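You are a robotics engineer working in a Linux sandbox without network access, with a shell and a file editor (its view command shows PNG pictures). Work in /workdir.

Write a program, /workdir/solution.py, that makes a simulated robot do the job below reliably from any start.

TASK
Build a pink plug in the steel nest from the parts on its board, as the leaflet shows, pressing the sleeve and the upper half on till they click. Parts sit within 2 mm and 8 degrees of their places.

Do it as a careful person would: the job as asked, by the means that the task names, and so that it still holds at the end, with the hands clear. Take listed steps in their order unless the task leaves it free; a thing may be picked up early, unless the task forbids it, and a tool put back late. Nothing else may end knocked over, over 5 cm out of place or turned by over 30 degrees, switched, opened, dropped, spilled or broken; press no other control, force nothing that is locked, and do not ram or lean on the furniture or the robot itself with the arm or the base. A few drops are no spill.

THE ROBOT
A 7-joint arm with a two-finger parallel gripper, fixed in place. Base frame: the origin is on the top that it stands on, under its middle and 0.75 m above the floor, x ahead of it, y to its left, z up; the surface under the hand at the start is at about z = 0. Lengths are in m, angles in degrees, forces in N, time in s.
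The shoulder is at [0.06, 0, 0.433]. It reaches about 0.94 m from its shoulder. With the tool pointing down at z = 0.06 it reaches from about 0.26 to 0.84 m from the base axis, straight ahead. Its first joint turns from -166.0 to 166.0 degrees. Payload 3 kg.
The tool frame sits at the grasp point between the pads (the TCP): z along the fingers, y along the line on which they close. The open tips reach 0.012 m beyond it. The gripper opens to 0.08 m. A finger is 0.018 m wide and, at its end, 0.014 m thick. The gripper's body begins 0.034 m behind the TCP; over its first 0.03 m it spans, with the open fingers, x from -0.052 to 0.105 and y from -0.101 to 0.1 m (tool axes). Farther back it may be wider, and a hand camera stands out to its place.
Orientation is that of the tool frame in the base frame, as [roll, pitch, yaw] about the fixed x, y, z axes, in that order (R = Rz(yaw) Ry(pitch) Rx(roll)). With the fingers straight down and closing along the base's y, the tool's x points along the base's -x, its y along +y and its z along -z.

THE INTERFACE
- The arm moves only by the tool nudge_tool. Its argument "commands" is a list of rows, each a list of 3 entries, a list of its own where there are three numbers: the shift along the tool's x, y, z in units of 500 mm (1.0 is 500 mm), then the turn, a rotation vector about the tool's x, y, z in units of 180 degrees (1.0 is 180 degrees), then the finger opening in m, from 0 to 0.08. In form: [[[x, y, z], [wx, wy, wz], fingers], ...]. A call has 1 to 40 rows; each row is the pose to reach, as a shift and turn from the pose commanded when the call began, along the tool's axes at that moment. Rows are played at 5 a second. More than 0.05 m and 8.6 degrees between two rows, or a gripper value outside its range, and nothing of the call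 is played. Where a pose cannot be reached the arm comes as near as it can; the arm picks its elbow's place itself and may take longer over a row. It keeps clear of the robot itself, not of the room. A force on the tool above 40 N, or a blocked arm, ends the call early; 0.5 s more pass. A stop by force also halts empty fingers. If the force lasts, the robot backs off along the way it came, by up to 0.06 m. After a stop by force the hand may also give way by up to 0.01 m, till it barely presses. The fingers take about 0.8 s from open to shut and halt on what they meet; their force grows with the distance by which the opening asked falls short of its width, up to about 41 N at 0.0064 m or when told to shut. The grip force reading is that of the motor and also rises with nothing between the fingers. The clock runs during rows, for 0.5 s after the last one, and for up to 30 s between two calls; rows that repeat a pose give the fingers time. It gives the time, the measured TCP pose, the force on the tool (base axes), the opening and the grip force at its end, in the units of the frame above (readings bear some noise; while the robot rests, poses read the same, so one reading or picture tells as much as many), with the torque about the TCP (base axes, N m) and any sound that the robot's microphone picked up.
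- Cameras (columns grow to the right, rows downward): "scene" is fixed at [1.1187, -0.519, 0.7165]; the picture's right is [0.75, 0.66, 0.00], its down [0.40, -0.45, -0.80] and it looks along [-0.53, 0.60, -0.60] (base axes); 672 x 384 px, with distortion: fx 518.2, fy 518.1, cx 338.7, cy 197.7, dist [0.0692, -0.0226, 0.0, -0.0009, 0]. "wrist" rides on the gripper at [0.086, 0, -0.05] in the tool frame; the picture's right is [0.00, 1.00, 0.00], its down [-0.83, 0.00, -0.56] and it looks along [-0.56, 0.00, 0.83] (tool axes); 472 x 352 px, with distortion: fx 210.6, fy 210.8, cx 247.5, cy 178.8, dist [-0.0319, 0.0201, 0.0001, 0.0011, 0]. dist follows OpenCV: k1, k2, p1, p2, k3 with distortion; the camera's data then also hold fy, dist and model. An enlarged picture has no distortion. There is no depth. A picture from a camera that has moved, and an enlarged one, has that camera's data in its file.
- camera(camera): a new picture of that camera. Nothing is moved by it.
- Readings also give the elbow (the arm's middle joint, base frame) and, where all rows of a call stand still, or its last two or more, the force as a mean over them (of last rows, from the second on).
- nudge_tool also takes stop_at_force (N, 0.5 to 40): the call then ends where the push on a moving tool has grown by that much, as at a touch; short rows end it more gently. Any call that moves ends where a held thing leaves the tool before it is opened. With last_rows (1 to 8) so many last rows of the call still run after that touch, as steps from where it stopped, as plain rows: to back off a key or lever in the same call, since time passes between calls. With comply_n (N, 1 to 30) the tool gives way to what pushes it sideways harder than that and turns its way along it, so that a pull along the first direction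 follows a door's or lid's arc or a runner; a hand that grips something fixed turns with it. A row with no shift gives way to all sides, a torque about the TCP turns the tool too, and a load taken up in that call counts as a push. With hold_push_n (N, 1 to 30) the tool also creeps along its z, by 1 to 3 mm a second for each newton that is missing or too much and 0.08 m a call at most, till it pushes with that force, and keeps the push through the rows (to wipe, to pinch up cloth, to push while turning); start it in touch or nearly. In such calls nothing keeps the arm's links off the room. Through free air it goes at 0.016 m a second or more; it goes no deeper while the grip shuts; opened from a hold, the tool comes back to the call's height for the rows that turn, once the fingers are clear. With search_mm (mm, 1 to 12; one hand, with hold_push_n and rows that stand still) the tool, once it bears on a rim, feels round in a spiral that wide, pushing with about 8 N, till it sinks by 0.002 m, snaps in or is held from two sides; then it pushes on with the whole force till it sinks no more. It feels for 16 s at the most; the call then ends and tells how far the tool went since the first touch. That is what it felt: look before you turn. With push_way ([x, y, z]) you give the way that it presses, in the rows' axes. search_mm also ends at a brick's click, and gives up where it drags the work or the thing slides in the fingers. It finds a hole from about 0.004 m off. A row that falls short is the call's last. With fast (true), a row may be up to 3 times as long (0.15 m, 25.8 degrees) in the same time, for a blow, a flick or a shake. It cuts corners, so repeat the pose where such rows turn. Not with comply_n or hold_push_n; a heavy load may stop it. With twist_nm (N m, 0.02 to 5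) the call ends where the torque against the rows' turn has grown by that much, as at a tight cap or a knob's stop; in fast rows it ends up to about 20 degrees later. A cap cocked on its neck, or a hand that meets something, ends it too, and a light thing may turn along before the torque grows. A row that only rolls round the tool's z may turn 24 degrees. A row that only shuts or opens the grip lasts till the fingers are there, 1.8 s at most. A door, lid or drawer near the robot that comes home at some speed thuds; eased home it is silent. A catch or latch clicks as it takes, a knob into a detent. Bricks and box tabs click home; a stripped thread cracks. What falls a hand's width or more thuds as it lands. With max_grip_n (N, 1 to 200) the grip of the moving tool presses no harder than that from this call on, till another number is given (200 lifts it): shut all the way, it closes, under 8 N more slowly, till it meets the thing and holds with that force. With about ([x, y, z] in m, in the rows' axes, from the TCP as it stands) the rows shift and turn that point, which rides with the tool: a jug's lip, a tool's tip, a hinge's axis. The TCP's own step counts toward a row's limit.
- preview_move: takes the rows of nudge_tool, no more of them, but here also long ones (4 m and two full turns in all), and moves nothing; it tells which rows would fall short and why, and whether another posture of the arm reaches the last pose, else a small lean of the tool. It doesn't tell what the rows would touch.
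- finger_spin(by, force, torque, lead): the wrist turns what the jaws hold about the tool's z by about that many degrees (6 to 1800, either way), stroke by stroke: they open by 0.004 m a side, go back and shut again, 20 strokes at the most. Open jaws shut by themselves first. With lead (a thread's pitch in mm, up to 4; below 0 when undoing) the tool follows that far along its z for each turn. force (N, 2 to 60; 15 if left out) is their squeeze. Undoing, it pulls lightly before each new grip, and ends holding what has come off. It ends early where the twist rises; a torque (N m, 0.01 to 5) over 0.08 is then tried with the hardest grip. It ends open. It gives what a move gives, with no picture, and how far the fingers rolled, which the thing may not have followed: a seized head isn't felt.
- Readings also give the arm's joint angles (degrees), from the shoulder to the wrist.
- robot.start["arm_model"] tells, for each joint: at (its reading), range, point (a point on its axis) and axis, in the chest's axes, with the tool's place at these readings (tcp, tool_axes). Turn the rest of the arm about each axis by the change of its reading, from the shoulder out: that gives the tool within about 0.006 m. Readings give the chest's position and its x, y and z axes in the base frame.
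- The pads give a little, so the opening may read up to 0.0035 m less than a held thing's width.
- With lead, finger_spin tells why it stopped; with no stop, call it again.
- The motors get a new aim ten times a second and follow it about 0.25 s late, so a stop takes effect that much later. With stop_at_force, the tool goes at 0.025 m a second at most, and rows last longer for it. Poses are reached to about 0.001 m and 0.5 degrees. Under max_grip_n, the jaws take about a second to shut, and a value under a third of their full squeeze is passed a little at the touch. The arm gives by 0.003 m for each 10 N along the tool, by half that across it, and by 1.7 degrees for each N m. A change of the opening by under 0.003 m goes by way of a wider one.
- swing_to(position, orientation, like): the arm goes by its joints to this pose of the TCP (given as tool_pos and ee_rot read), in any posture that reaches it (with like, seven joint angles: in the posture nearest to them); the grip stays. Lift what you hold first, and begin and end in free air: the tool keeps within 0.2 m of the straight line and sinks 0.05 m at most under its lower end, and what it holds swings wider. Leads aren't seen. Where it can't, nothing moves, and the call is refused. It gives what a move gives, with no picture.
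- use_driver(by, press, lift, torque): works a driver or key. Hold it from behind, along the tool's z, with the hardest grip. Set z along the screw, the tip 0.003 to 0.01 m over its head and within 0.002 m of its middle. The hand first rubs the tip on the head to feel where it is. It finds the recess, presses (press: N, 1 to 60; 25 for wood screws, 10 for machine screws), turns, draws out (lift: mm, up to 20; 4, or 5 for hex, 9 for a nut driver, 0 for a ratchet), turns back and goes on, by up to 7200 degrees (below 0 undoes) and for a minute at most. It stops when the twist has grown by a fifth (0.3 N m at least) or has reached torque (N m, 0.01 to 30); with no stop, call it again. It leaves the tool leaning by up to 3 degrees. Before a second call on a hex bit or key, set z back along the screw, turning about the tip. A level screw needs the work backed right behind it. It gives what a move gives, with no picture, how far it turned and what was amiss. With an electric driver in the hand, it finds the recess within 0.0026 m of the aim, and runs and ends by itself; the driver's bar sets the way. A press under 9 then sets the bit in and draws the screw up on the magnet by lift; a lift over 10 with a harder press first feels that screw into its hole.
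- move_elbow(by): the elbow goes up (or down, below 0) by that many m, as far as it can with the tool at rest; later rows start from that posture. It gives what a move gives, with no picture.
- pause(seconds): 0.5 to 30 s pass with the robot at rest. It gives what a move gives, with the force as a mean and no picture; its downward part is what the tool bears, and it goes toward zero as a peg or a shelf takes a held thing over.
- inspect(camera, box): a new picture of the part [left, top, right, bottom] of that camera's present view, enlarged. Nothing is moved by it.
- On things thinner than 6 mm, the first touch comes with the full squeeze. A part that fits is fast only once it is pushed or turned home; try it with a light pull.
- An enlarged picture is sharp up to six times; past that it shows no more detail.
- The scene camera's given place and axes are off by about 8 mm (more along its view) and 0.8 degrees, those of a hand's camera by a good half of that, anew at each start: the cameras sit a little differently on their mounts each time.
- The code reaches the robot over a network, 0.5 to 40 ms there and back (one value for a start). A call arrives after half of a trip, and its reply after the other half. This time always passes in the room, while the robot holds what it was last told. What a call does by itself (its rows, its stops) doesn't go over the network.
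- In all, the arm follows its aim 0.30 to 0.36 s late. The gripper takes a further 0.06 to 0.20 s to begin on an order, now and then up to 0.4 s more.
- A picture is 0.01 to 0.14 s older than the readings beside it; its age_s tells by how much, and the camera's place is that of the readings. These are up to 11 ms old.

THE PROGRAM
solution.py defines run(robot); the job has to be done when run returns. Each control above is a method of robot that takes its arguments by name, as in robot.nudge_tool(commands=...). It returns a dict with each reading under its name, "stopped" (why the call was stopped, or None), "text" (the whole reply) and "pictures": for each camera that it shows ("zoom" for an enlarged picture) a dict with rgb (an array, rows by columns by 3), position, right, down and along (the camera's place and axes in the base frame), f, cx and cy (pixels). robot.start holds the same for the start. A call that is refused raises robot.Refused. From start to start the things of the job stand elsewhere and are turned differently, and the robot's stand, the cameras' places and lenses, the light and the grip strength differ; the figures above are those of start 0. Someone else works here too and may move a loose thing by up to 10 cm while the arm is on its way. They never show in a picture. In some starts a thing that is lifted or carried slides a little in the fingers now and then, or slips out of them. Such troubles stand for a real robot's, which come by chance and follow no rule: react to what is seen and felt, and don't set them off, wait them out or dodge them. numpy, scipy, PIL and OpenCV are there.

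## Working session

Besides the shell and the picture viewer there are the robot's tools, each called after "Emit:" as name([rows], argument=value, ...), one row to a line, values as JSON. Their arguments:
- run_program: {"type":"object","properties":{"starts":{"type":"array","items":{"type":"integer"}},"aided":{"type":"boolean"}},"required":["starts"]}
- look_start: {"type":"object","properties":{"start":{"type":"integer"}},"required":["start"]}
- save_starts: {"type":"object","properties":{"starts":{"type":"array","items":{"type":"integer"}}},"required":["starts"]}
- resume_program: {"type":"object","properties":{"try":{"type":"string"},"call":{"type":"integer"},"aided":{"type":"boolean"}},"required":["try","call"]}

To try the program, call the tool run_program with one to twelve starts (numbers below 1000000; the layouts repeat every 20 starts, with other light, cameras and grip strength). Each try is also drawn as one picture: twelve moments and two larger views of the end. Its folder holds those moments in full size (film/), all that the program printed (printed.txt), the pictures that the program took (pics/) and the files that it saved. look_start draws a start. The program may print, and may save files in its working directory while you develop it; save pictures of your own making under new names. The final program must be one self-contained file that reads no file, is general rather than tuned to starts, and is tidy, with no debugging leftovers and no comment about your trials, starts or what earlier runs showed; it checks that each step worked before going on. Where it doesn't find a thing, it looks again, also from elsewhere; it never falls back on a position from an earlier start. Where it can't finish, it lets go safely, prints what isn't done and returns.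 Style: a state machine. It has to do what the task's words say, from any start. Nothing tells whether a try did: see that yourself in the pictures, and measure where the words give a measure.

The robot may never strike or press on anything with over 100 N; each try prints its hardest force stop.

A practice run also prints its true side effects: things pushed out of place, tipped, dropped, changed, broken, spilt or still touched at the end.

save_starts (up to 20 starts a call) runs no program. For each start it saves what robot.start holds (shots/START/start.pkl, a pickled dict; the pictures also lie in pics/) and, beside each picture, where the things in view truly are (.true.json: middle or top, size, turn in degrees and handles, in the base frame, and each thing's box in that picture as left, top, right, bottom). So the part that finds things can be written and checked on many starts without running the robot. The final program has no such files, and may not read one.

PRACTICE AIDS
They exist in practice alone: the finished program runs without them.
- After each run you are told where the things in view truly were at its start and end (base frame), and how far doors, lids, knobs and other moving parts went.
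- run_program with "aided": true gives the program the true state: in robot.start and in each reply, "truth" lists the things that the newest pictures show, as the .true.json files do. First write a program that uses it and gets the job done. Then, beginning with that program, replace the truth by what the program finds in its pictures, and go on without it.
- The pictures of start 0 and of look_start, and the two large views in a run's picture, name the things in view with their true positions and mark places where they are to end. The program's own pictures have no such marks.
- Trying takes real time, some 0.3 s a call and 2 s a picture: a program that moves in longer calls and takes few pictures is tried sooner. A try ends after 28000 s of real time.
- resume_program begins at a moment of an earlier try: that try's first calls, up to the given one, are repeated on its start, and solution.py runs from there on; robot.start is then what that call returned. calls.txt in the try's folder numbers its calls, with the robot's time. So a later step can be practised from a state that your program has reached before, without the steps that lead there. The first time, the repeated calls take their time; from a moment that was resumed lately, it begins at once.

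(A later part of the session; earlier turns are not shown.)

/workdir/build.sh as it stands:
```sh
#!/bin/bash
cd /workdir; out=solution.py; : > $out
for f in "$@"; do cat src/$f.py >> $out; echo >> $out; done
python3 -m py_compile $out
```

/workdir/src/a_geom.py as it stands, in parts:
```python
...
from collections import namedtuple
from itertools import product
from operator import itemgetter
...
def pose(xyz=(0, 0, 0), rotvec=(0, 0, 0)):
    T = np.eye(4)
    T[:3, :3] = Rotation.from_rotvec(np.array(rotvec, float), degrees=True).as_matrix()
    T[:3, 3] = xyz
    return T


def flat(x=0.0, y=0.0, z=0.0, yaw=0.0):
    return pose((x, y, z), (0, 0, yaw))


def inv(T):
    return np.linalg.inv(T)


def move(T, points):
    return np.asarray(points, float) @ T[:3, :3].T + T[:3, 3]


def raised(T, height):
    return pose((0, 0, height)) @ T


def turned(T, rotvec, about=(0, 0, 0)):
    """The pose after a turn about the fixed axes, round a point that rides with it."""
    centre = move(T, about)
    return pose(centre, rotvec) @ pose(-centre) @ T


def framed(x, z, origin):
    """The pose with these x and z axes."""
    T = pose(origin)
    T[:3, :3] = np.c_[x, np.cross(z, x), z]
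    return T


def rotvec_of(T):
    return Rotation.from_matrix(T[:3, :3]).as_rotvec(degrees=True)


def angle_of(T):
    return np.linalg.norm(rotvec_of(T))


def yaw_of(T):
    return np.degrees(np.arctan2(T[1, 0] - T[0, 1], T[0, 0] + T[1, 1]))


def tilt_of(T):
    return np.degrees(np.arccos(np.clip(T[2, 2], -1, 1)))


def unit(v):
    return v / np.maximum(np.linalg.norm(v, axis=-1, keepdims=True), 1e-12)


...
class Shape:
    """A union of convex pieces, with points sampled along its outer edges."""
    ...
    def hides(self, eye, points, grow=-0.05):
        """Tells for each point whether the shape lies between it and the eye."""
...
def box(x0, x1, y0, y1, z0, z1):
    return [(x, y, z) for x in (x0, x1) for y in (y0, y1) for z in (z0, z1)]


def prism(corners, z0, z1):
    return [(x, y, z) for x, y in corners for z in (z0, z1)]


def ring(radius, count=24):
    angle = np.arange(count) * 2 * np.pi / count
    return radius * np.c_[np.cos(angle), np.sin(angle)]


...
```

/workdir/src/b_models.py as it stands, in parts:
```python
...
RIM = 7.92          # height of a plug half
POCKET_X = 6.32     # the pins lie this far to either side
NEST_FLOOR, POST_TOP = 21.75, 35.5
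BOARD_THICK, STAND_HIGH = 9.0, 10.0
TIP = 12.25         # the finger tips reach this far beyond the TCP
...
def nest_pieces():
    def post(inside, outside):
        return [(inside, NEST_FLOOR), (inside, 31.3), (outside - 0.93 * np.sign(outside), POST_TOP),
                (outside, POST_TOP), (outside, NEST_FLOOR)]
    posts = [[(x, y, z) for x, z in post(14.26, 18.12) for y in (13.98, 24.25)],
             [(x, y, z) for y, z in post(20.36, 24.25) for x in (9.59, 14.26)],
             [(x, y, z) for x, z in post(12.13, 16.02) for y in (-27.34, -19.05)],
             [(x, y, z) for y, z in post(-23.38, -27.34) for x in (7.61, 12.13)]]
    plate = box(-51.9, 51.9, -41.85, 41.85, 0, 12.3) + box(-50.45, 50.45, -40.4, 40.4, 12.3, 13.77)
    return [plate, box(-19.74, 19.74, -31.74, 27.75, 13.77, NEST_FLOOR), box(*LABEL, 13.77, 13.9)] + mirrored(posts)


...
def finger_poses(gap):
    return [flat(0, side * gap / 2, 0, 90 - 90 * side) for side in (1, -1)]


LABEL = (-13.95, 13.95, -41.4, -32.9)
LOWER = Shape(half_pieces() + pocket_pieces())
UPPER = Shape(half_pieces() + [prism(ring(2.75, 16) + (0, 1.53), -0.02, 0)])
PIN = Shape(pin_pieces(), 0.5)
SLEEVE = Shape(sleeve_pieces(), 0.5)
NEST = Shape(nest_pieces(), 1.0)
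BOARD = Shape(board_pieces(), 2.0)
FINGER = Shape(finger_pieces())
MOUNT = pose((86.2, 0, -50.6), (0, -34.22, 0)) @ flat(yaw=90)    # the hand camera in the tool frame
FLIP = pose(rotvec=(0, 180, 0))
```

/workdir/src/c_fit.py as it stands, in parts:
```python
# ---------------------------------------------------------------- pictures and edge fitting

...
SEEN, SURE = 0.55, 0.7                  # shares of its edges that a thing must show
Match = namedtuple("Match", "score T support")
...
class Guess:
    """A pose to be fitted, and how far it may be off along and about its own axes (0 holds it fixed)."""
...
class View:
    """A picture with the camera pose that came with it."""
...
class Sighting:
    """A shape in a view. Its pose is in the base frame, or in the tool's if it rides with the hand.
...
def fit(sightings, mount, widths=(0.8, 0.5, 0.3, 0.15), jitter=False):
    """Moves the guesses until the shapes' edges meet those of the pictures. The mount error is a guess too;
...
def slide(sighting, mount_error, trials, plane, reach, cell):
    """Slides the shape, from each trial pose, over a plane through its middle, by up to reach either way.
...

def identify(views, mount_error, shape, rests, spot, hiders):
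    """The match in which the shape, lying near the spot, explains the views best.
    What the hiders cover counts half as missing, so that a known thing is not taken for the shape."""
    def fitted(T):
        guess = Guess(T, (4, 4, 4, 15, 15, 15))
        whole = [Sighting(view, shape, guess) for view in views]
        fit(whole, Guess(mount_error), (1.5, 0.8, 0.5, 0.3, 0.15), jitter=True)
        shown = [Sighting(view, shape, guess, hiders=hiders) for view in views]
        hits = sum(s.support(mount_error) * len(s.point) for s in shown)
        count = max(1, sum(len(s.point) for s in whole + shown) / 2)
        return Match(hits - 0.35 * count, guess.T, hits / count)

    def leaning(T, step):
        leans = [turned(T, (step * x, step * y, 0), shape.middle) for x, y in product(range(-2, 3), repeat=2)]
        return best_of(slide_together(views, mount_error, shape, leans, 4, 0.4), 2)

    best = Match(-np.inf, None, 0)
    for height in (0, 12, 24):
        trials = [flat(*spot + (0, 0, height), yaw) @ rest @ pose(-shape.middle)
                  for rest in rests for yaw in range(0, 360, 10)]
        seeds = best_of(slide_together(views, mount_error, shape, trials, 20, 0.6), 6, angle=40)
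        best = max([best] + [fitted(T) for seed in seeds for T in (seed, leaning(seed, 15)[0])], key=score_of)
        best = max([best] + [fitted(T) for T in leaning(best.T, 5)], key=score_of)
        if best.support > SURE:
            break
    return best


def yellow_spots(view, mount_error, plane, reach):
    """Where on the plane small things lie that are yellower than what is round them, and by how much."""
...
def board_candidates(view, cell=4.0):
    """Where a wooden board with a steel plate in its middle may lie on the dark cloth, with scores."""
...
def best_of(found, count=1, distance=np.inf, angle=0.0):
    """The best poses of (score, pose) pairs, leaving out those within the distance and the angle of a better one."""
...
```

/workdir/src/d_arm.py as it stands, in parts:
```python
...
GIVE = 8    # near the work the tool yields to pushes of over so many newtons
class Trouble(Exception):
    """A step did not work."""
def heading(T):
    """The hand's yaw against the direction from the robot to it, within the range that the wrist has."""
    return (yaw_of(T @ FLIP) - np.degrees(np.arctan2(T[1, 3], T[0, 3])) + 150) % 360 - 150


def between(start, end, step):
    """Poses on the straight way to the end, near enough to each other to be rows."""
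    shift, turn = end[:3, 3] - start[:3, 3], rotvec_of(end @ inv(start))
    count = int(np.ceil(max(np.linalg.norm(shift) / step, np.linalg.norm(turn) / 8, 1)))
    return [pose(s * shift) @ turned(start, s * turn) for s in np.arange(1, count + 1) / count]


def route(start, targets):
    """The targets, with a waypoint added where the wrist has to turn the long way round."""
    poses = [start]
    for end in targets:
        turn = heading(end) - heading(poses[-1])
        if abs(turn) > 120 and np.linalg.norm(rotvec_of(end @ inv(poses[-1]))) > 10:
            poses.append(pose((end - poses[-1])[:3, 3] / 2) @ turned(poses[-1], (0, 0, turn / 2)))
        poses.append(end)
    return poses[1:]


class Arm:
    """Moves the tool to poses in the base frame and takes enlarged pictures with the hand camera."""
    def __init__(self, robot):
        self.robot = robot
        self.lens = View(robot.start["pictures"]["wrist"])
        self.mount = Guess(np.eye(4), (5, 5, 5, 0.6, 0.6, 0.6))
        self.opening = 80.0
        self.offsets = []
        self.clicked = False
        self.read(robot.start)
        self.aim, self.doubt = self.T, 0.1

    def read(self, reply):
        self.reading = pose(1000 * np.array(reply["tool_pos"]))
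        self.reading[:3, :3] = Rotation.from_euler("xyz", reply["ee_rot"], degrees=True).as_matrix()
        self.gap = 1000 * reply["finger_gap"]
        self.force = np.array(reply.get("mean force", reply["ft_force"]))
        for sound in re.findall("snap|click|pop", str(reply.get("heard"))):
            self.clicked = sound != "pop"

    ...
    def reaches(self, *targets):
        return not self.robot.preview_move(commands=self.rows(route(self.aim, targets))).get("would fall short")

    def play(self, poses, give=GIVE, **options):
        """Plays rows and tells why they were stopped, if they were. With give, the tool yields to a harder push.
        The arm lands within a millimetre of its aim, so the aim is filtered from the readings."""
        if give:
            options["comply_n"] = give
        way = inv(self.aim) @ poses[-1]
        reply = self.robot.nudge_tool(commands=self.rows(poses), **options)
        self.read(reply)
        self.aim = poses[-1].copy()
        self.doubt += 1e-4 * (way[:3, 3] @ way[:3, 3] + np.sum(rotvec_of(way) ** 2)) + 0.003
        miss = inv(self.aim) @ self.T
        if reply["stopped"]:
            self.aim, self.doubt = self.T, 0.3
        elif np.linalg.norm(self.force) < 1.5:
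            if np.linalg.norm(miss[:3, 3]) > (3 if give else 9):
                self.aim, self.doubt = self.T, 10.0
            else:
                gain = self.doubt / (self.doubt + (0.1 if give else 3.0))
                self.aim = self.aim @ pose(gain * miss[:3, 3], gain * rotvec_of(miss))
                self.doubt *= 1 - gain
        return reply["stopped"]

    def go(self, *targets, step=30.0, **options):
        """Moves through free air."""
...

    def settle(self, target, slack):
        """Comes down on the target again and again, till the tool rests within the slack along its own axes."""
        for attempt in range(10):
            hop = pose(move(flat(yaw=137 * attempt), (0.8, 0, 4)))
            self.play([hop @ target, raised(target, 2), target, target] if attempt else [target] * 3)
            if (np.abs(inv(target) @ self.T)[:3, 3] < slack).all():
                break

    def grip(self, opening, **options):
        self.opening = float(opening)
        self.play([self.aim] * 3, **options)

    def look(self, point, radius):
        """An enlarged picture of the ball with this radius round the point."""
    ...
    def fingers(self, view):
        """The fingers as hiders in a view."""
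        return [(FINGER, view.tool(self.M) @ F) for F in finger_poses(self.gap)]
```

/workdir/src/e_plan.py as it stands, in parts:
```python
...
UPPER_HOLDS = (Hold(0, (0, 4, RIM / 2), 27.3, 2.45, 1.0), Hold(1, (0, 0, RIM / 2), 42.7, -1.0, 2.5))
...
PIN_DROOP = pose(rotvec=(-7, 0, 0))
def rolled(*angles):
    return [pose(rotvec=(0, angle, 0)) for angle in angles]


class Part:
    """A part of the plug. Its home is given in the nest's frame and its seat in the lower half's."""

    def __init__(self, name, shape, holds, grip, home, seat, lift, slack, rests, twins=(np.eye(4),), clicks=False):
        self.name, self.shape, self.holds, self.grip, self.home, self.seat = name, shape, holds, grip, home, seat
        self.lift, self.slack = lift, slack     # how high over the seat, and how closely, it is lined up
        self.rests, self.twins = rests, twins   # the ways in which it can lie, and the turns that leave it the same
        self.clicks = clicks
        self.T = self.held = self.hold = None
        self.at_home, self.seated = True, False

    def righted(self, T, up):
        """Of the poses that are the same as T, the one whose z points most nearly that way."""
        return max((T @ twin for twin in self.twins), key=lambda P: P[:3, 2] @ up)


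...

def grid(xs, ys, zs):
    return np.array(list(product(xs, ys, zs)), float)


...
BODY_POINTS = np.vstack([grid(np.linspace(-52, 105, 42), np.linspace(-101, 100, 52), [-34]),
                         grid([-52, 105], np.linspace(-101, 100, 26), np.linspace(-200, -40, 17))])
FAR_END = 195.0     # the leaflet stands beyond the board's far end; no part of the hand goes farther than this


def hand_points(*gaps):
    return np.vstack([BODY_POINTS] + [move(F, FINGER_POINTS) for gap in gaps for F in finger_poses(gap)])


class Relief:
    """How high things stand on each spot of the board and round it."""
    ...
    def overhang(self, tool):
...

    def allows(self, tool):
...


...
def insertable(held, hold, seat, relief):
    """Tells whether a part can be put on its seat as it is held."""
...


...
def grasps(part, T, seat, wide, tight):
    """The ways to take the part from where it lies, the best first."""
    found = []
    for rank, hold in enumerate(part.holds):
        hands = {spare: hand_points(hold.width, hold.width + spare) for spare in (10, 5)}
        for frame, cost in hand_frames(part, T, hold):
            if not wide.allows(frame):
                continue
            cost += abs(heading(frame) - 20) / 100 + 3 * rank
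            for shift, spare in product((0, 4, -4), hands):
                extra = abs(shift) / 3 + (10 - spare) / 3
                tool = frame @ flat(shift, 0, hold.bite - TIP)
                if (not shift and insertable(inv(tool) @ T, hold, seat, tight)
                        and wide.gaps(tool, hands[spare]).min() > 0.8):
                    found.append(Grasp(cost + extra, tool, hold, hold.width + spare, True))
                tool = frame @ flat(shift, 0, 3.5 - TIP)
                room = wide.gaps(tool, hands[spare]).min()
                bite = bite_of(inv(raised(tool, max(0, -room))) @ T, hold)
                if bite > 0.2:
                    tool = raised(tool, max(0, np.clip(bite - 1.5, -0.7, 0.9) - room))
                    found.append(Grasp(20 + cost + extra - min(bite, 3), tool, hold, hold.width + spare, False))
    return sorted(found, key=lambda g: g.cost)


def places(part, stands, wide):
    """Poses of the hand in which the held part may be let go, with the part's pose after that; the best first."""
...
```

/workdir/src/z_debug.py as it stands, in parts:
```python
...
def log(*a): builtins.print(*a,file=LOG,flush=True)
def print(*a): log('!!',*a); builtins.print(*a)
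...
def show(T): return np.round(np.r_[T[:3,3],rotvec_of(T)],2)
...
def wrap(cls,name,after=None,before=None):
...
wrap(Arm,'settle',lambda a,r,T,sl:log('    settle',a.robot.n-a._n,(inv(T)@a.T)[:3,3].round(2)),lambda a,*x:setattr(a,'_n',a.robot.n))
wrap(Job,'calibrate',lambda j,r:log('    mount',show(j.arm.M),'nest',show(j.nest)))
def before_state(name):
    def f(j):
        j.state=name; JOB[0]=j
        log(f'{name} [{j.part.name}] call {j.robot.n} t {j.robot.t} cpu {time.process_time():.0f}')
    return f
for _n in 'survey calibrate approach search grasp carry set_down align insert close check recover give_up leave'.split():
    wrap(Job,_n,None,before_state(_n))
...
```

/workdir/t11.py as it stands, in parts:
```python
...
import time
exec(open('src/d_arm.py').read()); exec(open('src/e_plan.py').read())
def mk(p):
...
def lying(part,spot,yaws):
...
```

```bash
cd /workdir && python3 - <<'E'
s=open('src/c_fit.py').read()
s=s.replace('''        best = max([best] + [fitted(T) for T in leaning(best.T, 5)], key=score_of)
''','''        overturned = turned(best.T, 180 * best.T[:3, 1], shape.middle)
        best = max([best] + [fitted(T) for T in leaning(best.T, 5) + leaning(overturned, 5)], key=score_of)
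''')
open('src/c_fit.py','w').write(s)

s=open('src/d_arm.py').read()
s=s.replace('''def between(start, end, step):
    """Poses on the straight way to the end, near enough to each other to be rows."""
    shift, turn = end[:3, 3] - start[:3, 3], rotvec_of(end @ inv(start))
    count = int(np.ceil(max(np.linalg.norm(shift) / step, np.linalg.norm(turn) / 8, 1)))
    return [pose(s * shift) @ turned(start, s * turn) for s in np.arange(1, count + 1) / count]
''','''def between(start, ends, step):
    """Poses on the straight ways through the ends, near enough to each other to be rows."""
    poses = []
    for start, end in zip([start, *ends], ends):
        shift, turn = end[:3, 3] - start[:3, 3], rotvec_of(end @ inv(start))
        count = int(np.ceil(max(np.linalg.norm(shift) / step, np.linalg.norm(turn) / 8, 1)))
        poses += [pose(s * shift) @ turned(start, s * turn) for s in np.arange(1, count + 1) / count]
    return poses
''')
s=s.replace("np.linalg.norm(rotvec_of(end @ inv(poses[-1]))) > 10","angle_of(end @ inv(poses[-1])) > 10")
s=s.replace('''        self.clicked = False
        self.read''','''        self.clicked = False
        self.read''')
s=s.replace('''        self.force = np.array(reply.get("mean force", reply["ft_force"]))
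''','''        self.force = np.array(reply.get("mean force", reply["ft_force"]))
        self.short = any(name.startswith("out of reach") for name in reply)
''')
s=s.replace('''        if reply["stopped"]:
            self.aim''','''        if reply["stopped"] or self.short:
            self.aim''')
s=s.replace("np.sum(rotvec_of(way) ** 2))","angle_of(way) ** 2)")
a=s.index("    def go("); b=s.index("    def settle")
s=s[:a]+'''    def go(self, *targets, step=30.0, give=GIVE):
        """Moves through free air. Where its joints hold the arm up, it goes on in short rows."""
        way, halts = between(self.aim, route(self.aim, targets), step), 0
        while way:
            rows = way[:38]
            stopped = self.play(rows + rows[-1:] * 2, give if halts < 3 else 0)
            misses = [np.linalg.norm((T - self.T)[:3, 3]) + angle_of(inv(T) @ self.T) for T in rows]
            if self.short and not stopped and halts < 5:
                way, halts = between(self.aim, way[min(np.argmin(misses) + 1, len(way) - 1):], 7), halts + 1
            elif stopped or misses[-1] > 14:
                raise Trouble(stopped or "the arm fell short")
            else:
                way = way[38:]

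    def feel(self, target, step, force):
        """Moves toward the target till the tool meets something."""
        self.play(between(self.aim, [target], step) + [target] * 2, stop_at_force=force)

'''+s[b:]
open('src/d_arm.py','w').write(s)
E
cat > src/f_job.py <<'E'
# ---------------------------------------------------------------- the job, as a state machine

LOWER_SEAT = flat(0, -1.52, NEST_FLOOR)
TRAVEL = 42.0       # the hand and its load travel at least this high over the board
GLIMPSED = 0.45     # the share of its edges that a partly covered or shaded thing must show
LEVEL, LOOSE = (2, 2, 0.5, 0.2, 0.2, 3), (1, 1, 1, 2, 2, 2)
TILES = [np.array(tile) for tile in product((0, -120, 120, -230), (0, -130, 130))]
MAX_TROUBLES, MAX_GRASPS = 10, 12      # for each part


class Job:
    """Each state is a method that returns the name of the next state."""

    def __init__(self, robot):
        self.robot, self.arm = robot, Arm(robot)
        self.parts = kit()
        self.lower = self.part = self.parts[0]
        self.nest = self.seat_seen = None

    # ------------------------------------------------------------ what is known

    def things(self):
        """The shapes on the table, but for the part in work, with their poses."""
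        return [(BOARD, self.nest), (NEST, self.nest)] + [(p.shape, p.T) for p in self.parts if p is not self.part]

    def relief(self, margin):
        return Relief(self.nest, self.things(), margin)

    def seat(self):
        return (self.nest @ LOWER_SEAT if self.part is self.lower else self.lower.T) @ self.part.seat

    def base(self):
        """The shape that the part is lined up with, and its pose."""
        return (NEST, self.nest) if self.part.shape in (LOWER, UPPER) else (LOWER, self.lower.T)

    def hiders(self, view, shape, T):
        """What may stand between the camera and a shape with this pose."""
        near = [(other, P) for other, P in self.things()
                if other is BOARD or (other is not shape or shape is PIN) and np.linalg.norm((P - T)[:2, 3]) < 75]
        if self.part.held is not None:
            near.append((self.part.shape, view.tool(self.arm.M) @ self.part.held))
        return near + self.arm.fingers(view)

    # ------------------------------------------------------------ seeing

    def see(self, view, shape, T, slack, reach=0.0, more_hiders=()):
        """The pose of a thing that lies within reach of T, and its support."""
        M = self.arm.M
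        sighting = Sighting(view, shape, Guess(T, slack), hiders=self.hiders(view, shape, T) + list(more_hiders))
        if reach:
            trials = [turned(T, (0, 0, yaw), shape.middle) for yaw in range(-9, 10, 3)]
            best, = best_of(slide(sighting, M, trials, pose(move(T, shape.middle)), reach, 0.4))
            sighting.guess = Guess(best, slack)
        fit([sighting], Guess(M))
        return sighting.guess.T, sighting.support(M)

    def see_part(self, radius, reach=0.0):
        """Measures anew where the part lies, and tells whether it is there."""
        part = self.part
        view = self.arm.look(move(part.T, part.shape.middle), radius)
        T, support = self.see(view, part.shape, part.T, LEVEL if part.at_home else LOOSE, reach)
        if support > SEEN:
            part.T = T
        return support > SEEN

    def see_held(self, view):
        """Measures anew how the part sits in the fingers, in which it may have slid."""
        arm, part = self.arm, self.part
        self.check_grip()
        hiders = arm.fingers(view) + [(NEST, self.nest)]
        sightings = [Sighting(view, part.shape, Guess(part.held, (0.7, 0.7, 0.7, 2, 2, 2)), True, hiders)]
        middle = move(part.held, part.shape.middle)
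        trials = [turned(part.held, (0, lean, 0), part.shape.middle) for lean in range(-24, 25, 6)]
        for T in best_of(slide(sightings[0], arm.M, trials, facing_camera(middle), 7, 0.3), 2):
            sightings.append(Sighting(view, part.shape, Guess(T, (3, 3, 3, 5, 5, 5)), True, hiders))
        for sighting in sightings:
            fit([sighting], Guess(arm.M))
        supports = [s.support(arm.M) + 0.05 * (s is sightings[0]) for s in sightings]
        if max(supports) < SEEN:
            raise Trouble("it is not seen between the fingers")
        part.held = part.righted(sightings[np.argmax(supports)].guess.T, (0, 0, -1))

    def holds(self):
        return self.part.held is not None and abs(self.arm.gap - self.part.hold.width) < 3

    def check_grip(self):
        if not self.holds():
            raise Trouble("the fingers do not hold it")

    def sits(self):
        """Looks whether the part is on its seat."""
        part, seat, still = self.part, self.seat(), (1, 1, 0.3, 0.3, 0.3, 2)
        shape, place = self.base()
        view = self.arm.look(move(seat, part.shape.middle), 32)
        found, _ = self.see(view, shape, place, still, 3, [(part.shape, seat)])
        expected = found @ inv(place) @ seat
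        T, support = self.see(view, part.shape, expected, still, 2)
        miss = inv(expected) @ T
        part.T = seat @ miss
        return support > SEEN and np.linalg.norm(miss[:3, 3]) < 1.4 and angle_of(miss) < 4

    def spots(self, tile):
        """Where on this part of the table something like the part shows; the likeliest first."""
        arm, shape = self.arm, self.part.shape
        view = arm.look(tile[:3, 3], 100)
        if shape in (LOWER, UPPER):
            trials = [tile @ T for T in lying(shape, self.part.rests)]
            found = slide(Sighting(view, shape, None), arm.M, trials, tile, 75, 0.9)
            found = [(score, pose(move(T, shape.middle))) for score, T in found if score > 0.2]
        else:
            found = yellow_spots(view, arm.M, tile, 80)
        eye = view.camera(arm.M)[:3, 3]
        known = [(TAG, self.nest)] + [(p.shape, p.T) for p in self.parts if p is not self.part and p.at_home]

        def explained(spot):
            return any(other.hides(move(inv(P), eye), move(inv(P), [spot + (spot - eye) / 10]), 2)[0] for other, P in known)
        return sorted((T[:3, 3] for T in best_of(found, 5, 12, 180)), key=explained)[:3]

    # ------------------------------------------------------------ moving

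    def over(self, tool):
        """The pose straight above, at the height for travel."""
        points = hand_points(self.arm.opening)
        if self.part.held is not None:
            points = np.vstack([points, move(self.part.held, self.part.shape.corners)])
        return raised(tool, max(0.0, TRAVEL - move(inv(self.nest) @ tool, points)[:, 2].min()))

    def way_over(self, tool):
        return self.over(self.arm.aim), self.over(tool)

    def rise(self):
        arm = self.arm
        arm.go(raised(arm.aim, 8), step=4)
        arm.go(self.over(arm.aim))

    def look_from(self, spot, offset):
        """Takes the hand to this offset from the spot, or as near to there as it can and may go."""
        x, y = move(inv(self.nest), spot)[:2] + offset[:2]
        for shift in range(0, 200, 30):
            tool = self.nest @ flat(min(x + shift, 115), np.clip(y, -90, 90), offset[2]) @ FLIP
            if self.arm.reaches(*self.way_over(tool)):
                return self.arm.go(*self.way_over(tool))

    def let_go(self):
        self.part.T = self.arm.T @ self.part.held
        self.arm.grip(self.part.hold.width + 6)
        self.part.held = None
        self.rise()

    def press(self, limit):
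        """Presses down in steps, till it clicks or the force has reached the limit."""
        arm, clicked = self.arm, self.arm.clicked
        for _ in range(int(limit / 2.5) + 3):
            if arm.clicked > clicked or arm.force[2] > limit:
                break
            arm.play([raised(arm.aim, -1)] * 3, give=30)

    def choose_grasp(self):
        part, seat = self.part, self.seat()
        out_of_reach = []
        for grasp in grasps(part, part.T, seat, self.relief(1.0), self.relief(0.5)):
            if any(angle_of(inv(other) @ grasp.tool) < 6 for other in out_of_reach):
                continue
            way = [*self.way_over(grasp.tool), raised(grasp.tool, -3)]
            if grasp.direct:
                last = seat @ inv(part.T) @ grasp.tool
                way += [self.over(grasp.tool), self.over(last), last]
            if self.arm.reaches(*way):
                return grasp
            out_of_reach.append(grasp.tool)
        raise Trouble("the hand cannot get at it")

    # ------------------------------------------------------------ states

    def survey(self):
        """Finds the board in the scene picture, and the nest on it with the hand camera."""
        arm = self.arm
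        arm.go(raised(arm.aim, max(0, 305 - arm.aim[2, 3])), give=0)
        scene = View(self.robot.camera(camera="scene")["pictures"]["scene"])
        for board in best_of(board_candidates(scene), 3, 60, 180):
            board = board @ flat(yaw=180 * (not -90 < heading(board @ FLIP) < 90))
            if not arm.reaches(board @ flat(z=296) @ FLIP):
                continue
            arm.go(board @ flat(z=296) @ FLIP, give=0)
            for reach, yaws in ((50, range(-8, 9, 2)), (130, range(-45, 46, 3))):
                sighting = Sighting(arm.look(board[:3, 3], 50 + reach), NEST, None)
                trials = [board @ flat(yaw=yaw + half) for yaw in yaws for half in (0, 180)]
                T, = best_of(slide(sighting, arm.M, trials, board @ flat(z=14), reach, 0.5 + reach / 100))
                sighting = Sighting(arm.look(T[:3, 3], 80), NEST, Guess(T, (5, 5, 3, 0.2, 0.2, 3)))
                fit([sighting], Guess(arm.M), (2, 1, 0.5))
                if sighting.support(arm.M) > SEEN:
                    self.place_nest(sighting.guess.T)
                    return "calibrate"
        raise Trouble("the nest is not seen")

    def place_nest(self, T):
        old, self.nest = self.nest, T
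        for part in self.parts:
            part.T = T @ (part.home if old is None else inv(old) @ part.T)

    def calibrate(self):
        """Finds out how the hand camera sits, from its pictures of the fingers and of the nest from three sides."""
        arm = self.arm
        nest, sightings = Guess(self.nest, (5, 5, 3, 0.2, 0.2, 3)), []
        if self.part.held is None:
            arm.opening = 30.0
        for yaw in (0, -90, 90):
            tool = nest.T @ flat(0, 0, 80, yaw) @ flat(20) @ FLIP
            if yaw and not arm.reaches(tool):
                continue
            arm.go(tool, give=GIVE * bool(yaw))
            if not sightings:
                pair = Shape([move(F, piece) for F in finger_poses(arm.gap) for piece in FINGER.pieces])
                sightings.append(Sighting(arm.look(arm.T[:3, 3], 28), pair, Guess(np.eye(4)), True))
                shift, = best_of(slide(sightings[0], arm.M, [np.eye(4)], facing_camera(pair.middle), 14, 0.3))
                arm.mount.T = inv(MOUNT) @ inv(shift) @ MOUNT @ arm.M
                fit(sightings, arm.mount, (1.2, 0.8, 0.5, 0.3, 0.15))
            view = arm.look(move(nest.T, (0, 0, 25)), 40)
            rough = Sighting(view, NEST, None, hiders=arm.fingers(view))
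            trials = [nest.T @ flat(yaw=turn) for turn in (-1.5, 0, 1.5)]
            T, = best_of(slide(rough, arm.M, trials, nest.T @ flat(z=25), 12, 0.5))
            rough.guess = Guess(T, (2, 2, 2, 0.3, 0.3, 1))
            fit([rough], Guess(arm.M), (1, 0.5, 0.3))
            camera = view.given @ arm.M
            view.jitter.T = inv(camera) @ nest.T @ inv(rough.guess.T) @ camera
            sightings.append(Sighting(view, NEST, nest, hiders=rough.hiders))
            nest.prior = nest.T.copy()
            fit(sightings, arm.mount, (0.5, 0.3, 0.15), jitter=True)
        if min(s.support(arm.M) for s in sightings[1:]) < GLIMPSED:
            raise Lost("the nest is not where it was seen")
        self.place_nest(nest.T)
        return "approach" if self.part.held is None else "carry"

    def approach(self):
        """Goes over the part and looks whether it is there."""
        if not self.part.at_home:
            return "search"
        grasp = self.choose_grasp()
        self.arm.opening = grasp.opening
        self.arm.go(*self.way_over(grasp.tool))
        return "grasp" if self.see_part(32, 8) else "search"

    def search(self):
        """Looks for the part where it was last, then all over the board and beside it, then from another side."""
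        arm, part = self.arm, self.part
        arm.opening = 80.0
        last = move(inv(self.nest) @ part.T, part.shape.middle)[:2]
        self.look_from(self.nest[:3, 3], (60, 0, 150))
        if self.see(arm.look(self.nest[:3, 3], 70), NEST, self.nest, LEVEL)[1] < GLIMPSED:
            raise Lost("the nest is not where it was seen")
        best, tried = Match(0, None, 0), []
        for offset in ((30, 0, 190), (110, 70, 190)):
            for x, y in [last] + sorted(TILES, key=lambda tile: np.linalg.norm(tile - last)):
                tile = self.nest @ flat(x, y, 6)
                self.look_from(tile[:3, 3], offset)
                for spot in self.spots(tile):
                    if best.support < SURE and all(np.linalg.norm(spot - other) > 10 for other in tried):
                        tried.append(spot)
                        best = max(best, self.examine(spot), key=score_of)
                if best.support > SURE:
                    break
            if best.support > 0.5:
                part.T, part.at_home = part.righted(best.T, (0, 0, 1)), False
                miss = inv(self.seat()) @ part.T
                on_seat = np.linalg.norm(miss[:3, 3]) < 3 and angle_of(miss) < 8
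                return "push_home" if on_seat and not part.pushed else "grasp"
        raise Trouble("it is not found")

    def examine(self, spot):
        """Fits the part to pictures of the spot from three sides."""
        arm, part, views = self.arm, self.part, []
        for offset in ((80, 0, 80), (10, -60, 80), (10, 60, 80)):
            self.look_from(spot, offset)
            views.append(arm.look(spot, 40))
        return identify(views, arm.M, part.shape, part.rests, spot, self.things())

    def grasp(self):
        arm, part = self.arm, self.part
        part.grasps += 1
        if part.grasps > MAX_GRASPS:
            return "give_up"
        grasp = self.choose_grasp()
        held = inv(grasp.tool) @ part.T
        arm.opening = grasp.opening
        arm.go(*self.way_over(grasp.tool))
        arm.go(raised(grasp.tool, 10), step=10)
        if not self.see_part(26) and part.at_home:
            raise Trouble("it is no longer there")
        tool = part.T @ inv(held)
        arm.go(raised(tool, 9), step=4)
        arm.feel(tool, 1.0, 3)
        if (arm.T - tool)[2, 3] > 2.5:
            raise Trouble("a finger met something")
        if grasp.direct:
            arm.settle(tool, (0.7, 0.7, 0.35))
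        arm.grip(0, max_grip_n=part.grip)
        part.held, part.hold = inv(arm.T) @ part.T, grasp.hold
        part.held[1, 3] -= move(part.held, grasp.hold.centre)[1]
        part.at_home = part.pushed = arm.clicked = False
        self.check_grip()
        self.rise()
        return "carry"

    def carry(self):
        """Takes the part over its seat, if it is held so that it can go in."""
        arm, part, seat = self.arm, self.part, self.seat()
        self.see_held(arm.look(move(arm.T @ part.held, part.shape.middle), 26))
        tool = seat @ inv(part.held)
        if not (insertable(part.held, part.hold, seat, self.relief(0.5)) and arm.reaches(*self.way_over(tool), tool)):
            return "set_down"
        arm.go(*self.way_over(tool))
        self.check_grip()
        shape, place = self.base()
        found, support = self.see(arm.look(move(place, (0, 0, shape.corners[:, 2].max())), 40), shape, place, LEVEL, 5)
        if support < GLIMPSED:
            raise Lost("its seat is not seen")
        self.seat_seen = found @ inv(place) @ seat
        return "align"

    def set_down(self):
        """Lays the part on its stand or on the board, so that it can be taken anew."""
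        arm, part = self.arm, self.part
        wide, tight, seat = self.relief(1.0), self.relief(0.5), self.seat()
        stands = [other.home for other in self.parts if other.shape is part.shape and not other.at_home]
        verdicts = {}
        for _, tool, P in places(part, stands, wide)[:400]:
            if P.tobytes() not in verdicts:
                direct = [g.tool for g in grasps(part, P, seat, wide, tight) if g.direct and g.cost < 5]
                verdicts[P.tobytes()] = any(arm.reaches(*self.way_over(g), raised(g, -3)) for g in direct[:2])
            if verdicts[P.tobytes()] and arm.reaches(*self.way_over(tool), tool):
                arm.go(*self.way_over(tool))
                self.check_grip()
                arm.go(raised(tool, 8), step=10)
                arm.feel(raised(tool, -0.7), 0.6, 3)
                self.let_go()
                return "search"
        raise Trouble("there is no place to lay it")

    def align(self):
        """Lines the part up over its seat, by pictures that show both."""
        arm, part = self.arm, self.part
        shape, place = self.base()
        seat_on_base = inv(place) @ self.seat()
        arm.go(raised(self.seat_seen, part.lift) @ inv(part.held), step=6)
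        for _ in range(5):
            view = arm.look(move(arm.T @ part.held, part.shape.middle) - (0, 0, part.lift / 2), 26 + part.lift / 3)
            self.see_held(view)
            found, support = self.see(view, shape, self.seat_seen @ inv(seat_on_base), (1, 1, 0.2, 0, 0, 1))
            if support < GLIMPSED:
                raise Trouble("its seat is not seen")
            self.seat_seen = found @ seat_on_base
            step = inv(view.tool(arm.M)) @ raised(self.seat_seen, part.lift) @ inv(part.held)
            if (np.abs(step[:3, 3]) < part.slack).all() and angle_of(step) < 0.8:
                break
            arm.settle(arm.T @ step, part.slack)
        return "insert"

    def insert(self):
        arm, part = self.arm, self.part
        arm.feel(raised(arm.aim, -part.lift - 1.5), 0.6, 3)
        self.check_grip()
        if not arm.clicked:
            self.press(part.force if part.shape is SLEEVE else 1.5)
        height = (arm.T @ part.held - self.seat_seen)[2, 3]
        if not arm.clicked and (part.shape is SLEEVE or height > part.hold.leeway + 1):
            raise Trouble("it does not go in")
        self.let_go()
        return "push_home" if part.shape is UPPER else "check"

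    def push_home(self):
        """Presses on the part with the shut fingers."""
        arm, part = self.arm, self.part
        crown = move(part.T, part.crown)
        tool = flat(*crown, yaw_of(arm.aim @ FLIP)) @ flat(z=TIP) @ FLIP
        arm.grip(0)
        arm.go(*self.way_over(tool))
        arm.go(raised(tool, 4), step=10)
        arm.feel(raised(tool, -2), 0.6, 3)
        self.press(min(10, part.force) if arm.clicked else part.force)
        part.pushed = True
        self.rise()
        arm.grip(36)
        return "check"

    def check(self):
        """Makes sure that the part sits in its place, and goes on to the next."""
        part = self.part
        for side in (0, -40, 40):
            if side:
                self.look_from(self.seat()[:3, 3], (0, side, 55))
            part.seated = self.sits()
            if part.seated:
                break
        part.seated &= self.arm.clicked or not part.clicks
        if not part.seated:
            raise Trouble("it does not sit in its place")
        if part is self.parts[-1]:
            return "leave"
        self.part = self.parts[self.parts.index(part) + 1]
        return "approach"

    def recover(self):
        """Rises clear after a step that failed, and goes on from what the fingers hold."""
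        arm, part = self.arm, self.part
        part.troubles += 1
        if part.troubles > MAX_TROUBLES:
            return "give_up"
        if self.nest is None:
            return "survey"
        if part.held is not None and not self.holds():
            part.T, part.held = pose(((part.T + arm.T) / 2)[:3, 3]), None
            arm.opening = min(80.0, arm.gap + 6)
        self.rise()
        return "search" if part.held is None else "carry"

    def give_up(self):
        print("Not in place:", ", ".join(part.name for part in self.parts if not part.seated))
        return "leave"

    def leave(self):
        self.arm.go(raised(self.arm.aim, 80), give=0)
        return None


def run(robot):
    job = Job(robot)
    state = "survey"
    while state:
        try:
            state = getattr(job, state)()
        except (Trouble, robot.Refused) as trouble:
            print(f"{job.part.name}, {state}: {trouble}")
            state = None if state in ("give_up", "leave") else "recover"
E
```

```text
(no output)
```

```bash
cd /workdir && python3 - <<'E'
def sub(f,*pairs):
    s=open(f).read()
    for a,b in pairs:
        assert a in s,(f,a)
        s=s.replace(a,b)
    open(f,'w').write(s)
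sub('src/b_models.py',('box(*LABEL, 13.77, 13.9)]','*TAG.pieces]'),
 ('LABEL = (-13.95, 13.95, -41.4, -32.9)\n','''def facing_camera(point):
    """The plane through a point of the tool frame that faces the hand camera."""
    sight = unit(MOUNT[:3, 3] - point)
    return framed(unit(np.cross((0, 1, 0), sight)), sight, point)


TAG = Shape([box(-13.95, 13.95, -41.4, -32.9, 13.77, 13.9)])    # the yellow label on the nest
'''))
sub('src/c_fit.py',('''        trials = [flat(*spot + (0, 0, height), yaw) @ rest @ pose(-shape.middle)
                  for rest in rests for yaw in range(0, 360, 10)]
''','''        trials = lying(shape, rests, spot + (0, 0, height))
'''),('def identify(','''def lying(shape, rests, spot):
    """The shape with its middle on the spot, in each of its rests and turned every way."""
    return [flat(*spot, yaw) @ rest @ pose(-shape.middle) for rest in rests for yaw in range(0, 360, 10)]


def identify('''))
s=open('src/e_plan.py').read()
a=s.index('class Part:'); b=s.index('def grid(')
s=s[:a]+'''@dataclass(eq=False)
class Part:
    """A part of the plug, and how far the work on it has come."""

    name: str
    shape: Shape
    home: np.ndarray            # its place on the board, in the nest's frame
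    seat: np.ndarray            # its place in the plug, in the lower half's frame
    rests: list                 # the ways in which it can lie, the right one first
    holds: tuple
    grip: float
    lift: float                 # how high over the seat it is lined up
    slack: tuple                # and how closely
    force: float = 3            # the hardest press on it
    clicks: bool = False
    twins: tuple = (np.eye(4),)     # the turns that leave it the same
    T: np.ndarray = None        # its pose when last seen on the table
    held: np.ndarray = None     # its pose in the tool frame while the fingers hold it
    hold: Hold = None
    at_home: bool = True
    pushed: bool = False
    seated: bool = False
    troubles: int = 0
    grasps: int = 0

    def righted(self, T, up):
        """Of the poses that are the same as T, the one whose z points most nearly that way."""
        return max((T @ twin for twin in self.twins), key=lambda P: P[:3, 2] @ up)


def kit():
    """The parts in the leaflet's order."""
    pin_rests = [PIN_DROOP @ roll for roll in rolled(0, 90, -90)] + rolled(180)
    pins = [Part(f"{which} pin", PIN, flat(x, -34.9, STAND_HIGH), flat(side * POCKET_X, 22.2, 2.1), pin_rests,
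                 PIN_HOLDS, grip=15, lift=lift, slack=(0.17, 0.4, 0.7))
            for which, x, side, lift in (("first", 96, 1, 5), ("second", 138, -1, 6))]
    lower = Part("lower half", LOWER, flat(-115, -26.4, STAND_HIGH), np.eye(4), rolled(0, 35, -35, 180),
                 LOWER_HOLDS, grip=20, lift=17, slack=(0.4, 0.4, 1.0))
    sleeve = Part("sleeve", SLEEVE, flat(115, 34.2, 14.75), flat(0, -28.8, RIM), rolled(0),
                  SLEEVE_HOLDS, grip=15, lift=7, slack=(0.4, 0.25, 0.7), force=15, clicks=True,
                  twins=rolled(0, 90, 180, 270))
    upper = Part("upper half", UPPER, flat(-115, 38.4, STAND_HIGH + RIM) @ FLIP, flat(0, 0, 2 * RIM) @ FLIP,
                 rolled(180, 145, -145, 0), UPPER_HOLDS, grip=20, lift=8, slack=(0.3, 0.3, 0.7), force=28, clicks=True)
    return [lower, *pins, sleeve, upper]


'''+s[b:]
open('src/e_plan.py','w').write(s)
sub('src/a_geom.py',('from itertools','from dataclasses import dataclass\nfrom itertools'))
sub('src/e_plan.py',('''np.linspace(-200, -40, 17))])
FAR_END = 195.0     # the leaflet stands beyond the board's far end; no part of the hand goes farther than this
''','''np.linspace(-100, -40, 7)),
                         prism(ring(52), -270, -200)])
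FAR_END = 195.0     # the leaflet stands beyond the board's far end; no part of the hand goes farther than this
TURN_END = 35.0     # the hand is free to turn as far out as this
'''),("cost += abs(heading(frame) - 20) / 100 + 3 * rank","cost += abs(heading(frame) - 20) / 100 + 3 * rank + max(0, wide.overhang(frame) + 25) / 12"))
sub('src/f_job.py',
 ('''        self.nest = self.seat_seen = None
''','''        self.nest = self.seat_seen = None
        self.surveyed = False
'''),
 ('''    def spots(self, tile):
        """Where on this part of the table something like the part shows; the likeliest first."""''','''    def spots(self, tile, known):
        """Where on this tile of the table something like the part shows, known things aside; the likeliest first."""'''),
 ('''            trials = [tile @ T for T in lying(shape, self.part.rests)]
''','''            trials = lying(shape, self.part.rests, tile[:3, 3])
'''),
 ('''        known = [(TAG, self.nest)] + [(p.shape, p.T) for p in self.parts if p is not self.part and p.at_home]

        def explained(spot):
            return any(other.hides(move(inv(P), eye), move(inv(P), [spot + (spot - eye) / 10]), 2)[0] for other, P in known)
        return sorted((T[:3, 3] for T in best_of(found, 5, 12, 180)), key=explained)[:3]
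''','''        for other, P in known:
            found = [(score, T) for score, T in found
                     if not other.hides(move(inv(P), eye), move(inv(P), [1.1 * T[:3, 3] - 0.1 * eye]), 2).any()]
        return [T[:3, 3] for T in best_of(found, 3, 12, 180)]
'''),
 ('''        return self.over(self.arm.aim), self.over(tool)
''','''        """The waypoints to the place over the pose. The hand turns only where it is well clear of the leaflet."""
        way = [self.over(self.arm.aim), self.over(tool)]
        if angle_of(inv(way[0]) @ way[1]) > 15:
            way[1:1] = [pose(self.nest[:3, 0] * min(0, TURN_END - (inv(self.nest) @ T)[0, 3])) @ T for T in way]
        return way
'''),
 ('''            raise Lost("the nest is not where it was seen")
        self.place_nest(nest.T)
''','''            raise Trouble("the nest is not where it was seen")
        self.place_nest(nest.T)
        self.surveyed = True
'''),
 ('''        if self.see(arm.look(self.nest[:3, 3], 70), NEST, self.nest, LEVEL)[1] < GLIMPSED:
            raise Lost("the nest is not where it was seen")
''','''        self.surveyed = self.see(arm.look(self.nest[:3, 3], 70), NEST, self.nest, LEVEL, 3)[1] > GLIMPSED
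        if not self.surveyed:
            raise Trouble("the nest is not where it was seen")
        at_home = [(TAG, self.nest)] + [(p.shape, p.T) for p in self.parts if p.at_home and p is not part]
'''),
 ('for offset in ((30, 0, 190), (110, 70, 190)):','for offset, known in (((30, 0, 190), at_home), ((110, 70, 190), [])):'),
 ('self.spots(tile):','self.spots(tile, known):'),
 ('''        if support < GLIMPSED:
            raise Lost("its seat is not seen")
''','''        self.surveyed = support > GLIMPSED
        if not self.surveyed:
            raise Trouble("its seat is not seen")
'''),
 ('if not self.see_part(26) and','if not self.see_part(26, 3) and'),('def see_part(self, radius, reach=0.0)','def see_part(self, radius, reach)'),
 ('''        crown = move(part.T, part.crown)
        tool = flat(*crown, yaw_of(arm.aim @ FLIP)) @ flat(z=TIP) @ FLIP
        arm.grip(0)
''','''        x, y, _ = move(part.T, part.shape.middle)
        tool = flat(x, y, move(part.T, part.shape.corners)[:, 2].max() + TIP, yaw_of(arm.aim @ FLIP)) @ FLIP
        arm.grip(0)
'''),
 ('''        self.rise()
        return "search" if part.held is None else "carry"

    def give_up(self):
        print("Not in place:", ", ".join(part.name for part in self.parts if not part.seated))
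''','''        self.rise()
        if not self.surveyed:
            return "survey"
        return "search" if part.held is None else "carry"

    def give_up(self):
        """Tells what is not done, and lays down what the fingers hold."""
        arm = self.arm
        print("Not in place:", ", ".join(part.name for part in self.parts if not part.seated))
        if self.holds():
            free = (tool for _, tool, _ in places(self.part, [], self.relief(1.0))[:200:10] if arm.reaches(tool))
            arm.go(*self.way_over(next(free, arm.aim)))
            arm.feel(raised(arm.aim, -TRAVEL - BOARD_THICK - 2), 1.5, 3)
            self.let_go()
'''))
sub('src/z_debug.py',('insert close check','insert push_home check'),
 ("def before_state","""def after_examine(j,r,spot):
    log('    examine',move(inv(j.nest),spot).round(),'->',show(inv(j.nest)@r.T),'tilt',round(tilt_of(r.T@inv(j.part.home))),round(r.score),round(r.support,2))
wrap(Job,'examine',after_examine)
def before_state"""))
E
cat > src/x_slip.py <<'E'
RNG=[None]; DONE=set(); P_DROP=0.6; LEANS=[0,0,25,40]
_carry=Job.carry
def carry(j):
    a,part=j.arm,j.part
    if RNG[0] is None: RNG[0]=np.random.default_rng(int(j.robot.start['pictures']['scene']['rgb'].sum())%100000)
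    rng=RNG[0]
    if part.name not in DONE:
        DONE.add(part.name)
        if rng.random()<P_DROP:
            tool=j.over(j.seat()@inv(part.held)); start=a.aim
            s=rng.uniform(0,0.3) if rng.random()<0.4 else rng.uniform(0.3,1.0)
            lean=rng.choice(LEANS) if part.shape is PIN else 0
            T=j.over(pose((tool-start)[:3,3]*s*(1,1,0)+np.r_[rng.normal(0,5,2),0])@start@pose(rotvec=(0,lean,0)))
            if not j.relief(1).allows(T) or not a.reaches(T): T=start
            a.go(T); a.grip(part.hold.width+10); a.go(raised(a.aim,10)); a.grip(0)
            log('DROP',part.name,round(s,2),lean,(inv(j.nest)@a.T)[:3,3].round())
    return _carry(j)
Job.carry=carry
E
./build.sh a_geom b_models c_fit d_arm e_plan f_job z_debug x_slip
```

```text
(no output)
```

Emit:
run_program(starts=[20,31,33])

```text
start 20: the program ran to its end; ended at 892 s after 778 calls; force stops 0; side effects: none; picture: runs/024_start20/film.png
truly, at the start (base frame, m): lower plug half middle [0.345, 0.044, 0.023], turned 0.0 degrees; terminal pin middle [0.556, 0.036, 0.024], turned 0.0 degrees; terminal pin middle [0.598, 0.036, 0.024], turned 0.0 degrees; cord sleeve middle [0.575, 0.105, 0.024], turned 0.0 degrees; upper plug half middle [0.345, 0.109, 0.023], turned 0.0 degrees; steel plug nest middle [0.46, 0.07, 0.027], turned 0.0 degrees; plug work board middle [0.46, 0.07, 0.011], turned 0.0 degrees; plug leaflet middle [0.856, 0.171, 0.133], turned -1.0 degrees
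truly, at the end (base frame, m): lower plug half middle [0.462, 0.065, 0.042], turned -15.0 degrees; terminal pin middle [0.474, 0.087, 0.044], turned -14.0 degrees; terminal pin middle [0.463, 0.092, 0.037], turned -54.0 degrees; cord sleeve middle [0.274, 0.37, 0.012], turned -122.0 degrees; upper plug half middle [0.346, 0.109, 0.023], turned 0.0 degrees; steel plug nest middle [0.462, 0.071, 0.027], turned 0.0 degrees; plug work board middle [0.461, 0.071, 0.011], turned 0.0 degrees; plug leaflet middle [0.856, 0.171, 0.133], turned -1.0 degrees
truly, parts that move: carton lock tab turns from 0 (shut) to 120 (open) degrees: 165 at the start, 165 to 165 on the way, 165 at the end; wide carton flap turns from 0 (shut) to 120 (open) degrees: 214 at the start, 214 to 214 on the way, 214 at the end; narrow carton flap turns from 0 (shut) to 120 (open) degrees: 103 at the start, 103 to 103 on the way, 103 at the end; carton lid turns from 0 (shut) to 150 (open) degrees: 240.1 at the start, 240.1 to 240.1 on the way, 240.1 at the end; red wire root turns from -90 (shut) to 90 (open) degrees: -0 at the start, -0 to -0 on the way, -0 at the end; white wire root turns from -90 (shut) to 90 (open) degrees: -0 at the start, -0 to -0 on the way, -0 at the end; red wire turns from -90 (shut) to 90 (open) degrees: -0 at the start, -0 to -0 on the way, -0 at the end; white wire turns from -90 (shut) to 90 (open) degrees: -0 at the start, -0 to -0 on the way, -0 at the end
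sleeve, align: row 1 steps farther than a row can; nothing moved
sleeve, insert: it does not go in
sleeve, carry: its seat is not seen
sleeve, carry: its seat is not seen
sleeve, carry: its seat is not seen
sleeve, carry: its seat is not seen
sleeve, carry: its seat is not seen
sleeve, survey: stopped in row 18: the held thing left the tool; the commanded pose is now the measured one
sleeve, search: it is not found
sleeve, search: it is not found
sleeve, search: it is not found
Not in place: sleeve, upper half

start 31: the program ran to its end; ended at 517 s after 560 calls; force stops 0; side effects: none; picture: runs/024_start31/film.png
truly, at the start (base frame, m): lower plug half middle [0.169, -0.178, 0.023], turned -45.0 degrees; terminal pin middle [0.312, -0.333, 0.024], turned -45.0 degrees; terminal pin middle [0.342, -0.362, 0.024], turned -45.0 degrees; cord sleeve middle [0.375, -0.297, 0.024], turned -45.0 degrees; upper plug half middle [0.215, -0.132, 0.023], turned -45.0 degrees; steel plug nest middle [0.269, -0.24, 0.027], turned -45.0 degrees; plug work board middle [0.269, -0.24, 0.011], turned -45.0 degrees
truly, at the end (base frame, m): lower plug half middle [0.268, -0.241, 0.035], turned -45.0 degrees; terminal pin middle [0.288, -0.23, 0.038], turned -46.0 degrees; terminal pin middle [0.282, -0.241, 0.043], turned -88.0 degrees; cord sleeve middle [0.375, -0.297, 0.024], turned -45.0 degrees; upper plug half middle [0.215, -0.132, 0.023], turned -45.0 degrees; steel plug nest middle [0.269, -0.24, 0.027], turned -45.0 degrees; plug work board middle [0.269, -0.24, 0.011], turned -45.0 degrees; hex nut middle [0.485, -0.066, 0.001], turned -30.0 degrees; stripped lead end middle [0.467, -0.033, 0.003], turned -30.0 degrees;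 red wire root middle [0.478, -0.038, 0.003], turned to -0.0 degrees (shut -90.0, open 90.0); white wire root middle [0.479, -0.033, 0.003], turned to -0.0 degrees (shut -90.0, open 90.0); red wire middle [0.49, -0.037, 0.003], turned to -0.0 degrees (shut -90.0, open 90.0); white wire middle [0.49, -0.028, 0.003], turned to -0.0 degrees (shut -90.0, open 90.0); plug pin middle [0.509, -0.034, 0.002], turned -167.0 degrees; plug pin middle [0.505, -0.015, 0.002], turned 36.0 degrees; case screw middle [0.57, -0.061, 0.002], turned 95.0 degrees
truly, parts that move: carton lock tab turns from 0 (shut) to 120 (open) degrees: 165 at the start, 165 to 165 on the way, 165 at the end; red wire root turns from -90 (shut) to 90 (open) degrees: -0 at the start, -0 to -0 on the way, -0 at the end; white wire root turns from -90 (shut) to 90 (open) degrees: -0 at the start, -0 to -0 on the way, -0 at the end; red wire turns from -90 (shut) to 90 (open) degrees: -0 at the start, -0 to -0 on the way, -0 at the end; white wire turns from -90 (shut) to 90 (open) degrees: -0 at the start, -0 to -0 on the way, -0 at the end
lower half, carry: the fingers do not hold it
second pin, carry: the fingers do not hold it
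second pin, grasp: the hand cannot get at it
second pin, grasp: the hand cannot get at it
second pin, grasp: the hand cannot get at it
second pin, grasp: the hand cannot get at it
second pin, grasp: the hand cannot get at it
second pin, grasp: the hand cannot get at it
second pin, grasp: the hand cannot get at it
second pin, grasp: the hand cannot get at it
second pin, grasp: the hand cannot get at it
second pin, grasp: the hand cannot get at it
Not in place: second pin, sleeve, upper half

start 33: the program ran to its end; ended at 344 s after 268 calls; force stops 0; side effects: none; picture: runs/024_start33/film.png
truly, at the start (base frame, m): lower plug half middle [0.345, -0.006, 0.023], turned 0.0 degrees; terminal pin middle [0.556, -0.014, 0.024], turned 0.0 degrees; terminal pin middle [0.598, -0.014, 0.024], turned 0.0 degrees; cord sleeve middle [0.575, 0.055, 0.024], turned 0.0 degrees; upper plug half middle [0.345, 0.059, 0.023], turned 0.0 degrees; steel plug nest middle [0.46, 0.02, 0.027], turned 0.0 degrees; plug work board middle [0.46, 0.02, 0.011], turned 0.0 degrees
truly, at the end (base frame, m): lower plug half middle [0.461, 0.019, 0.035], turned 0.0 degrees; terminal pin middle [0.467, 0.042, 0.038], turned 1.0 degrees; terminal pin middle [0.454, 0.042, 0.038], turned 1.0 degrees; cord sleeve middle [0.461, -0.01, 0.039], turned 0.0 degrees; upper plug half middle [0.461, 0.019, 0.043], turned 0.0 degrees; steel plug nest middle [0.46, 0.02, 0.027], turned 0.0 degrees; plug work board middle [0.46, 0.02, 0.011], turned 0.0 degrees; plug pin middle [0.484, 0.336, 0.002], turned -122.0 degrees; plug pin middle [0.468, 0.346, 0.002], turned 81.0 degrees; yellow screwdriver middle [0.395, 0.354, 0.008], turned 4.0 degrees; socket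 box middle [0.642, 0.35, 0.019], turned 28.0 degrees; plug leaflet middle [0.852, 0.083, 0.133], turned -2.0 degrees; plug cover middle [0.544, 0.399, 0.004], turned 150.0 degrees; pink plug body middle [0.522, 0.422, 0.004], turned -22.0 degrees
truly, parts that move: carton lock tab turns from 0 (shut) to 120 (open) degrees: 165 at the start, 165 to 165 on the way, 165 at the end; wide carton flap turns from 0 (shut) to 120 (open) degrees: 214 at the start, 214 to 214 on the way, 214 at the end
lower half, carry: the fingers do not hold it
second pin, carry: the fingers do not hold it
sleeve, carry: the fingers do not hold it
```

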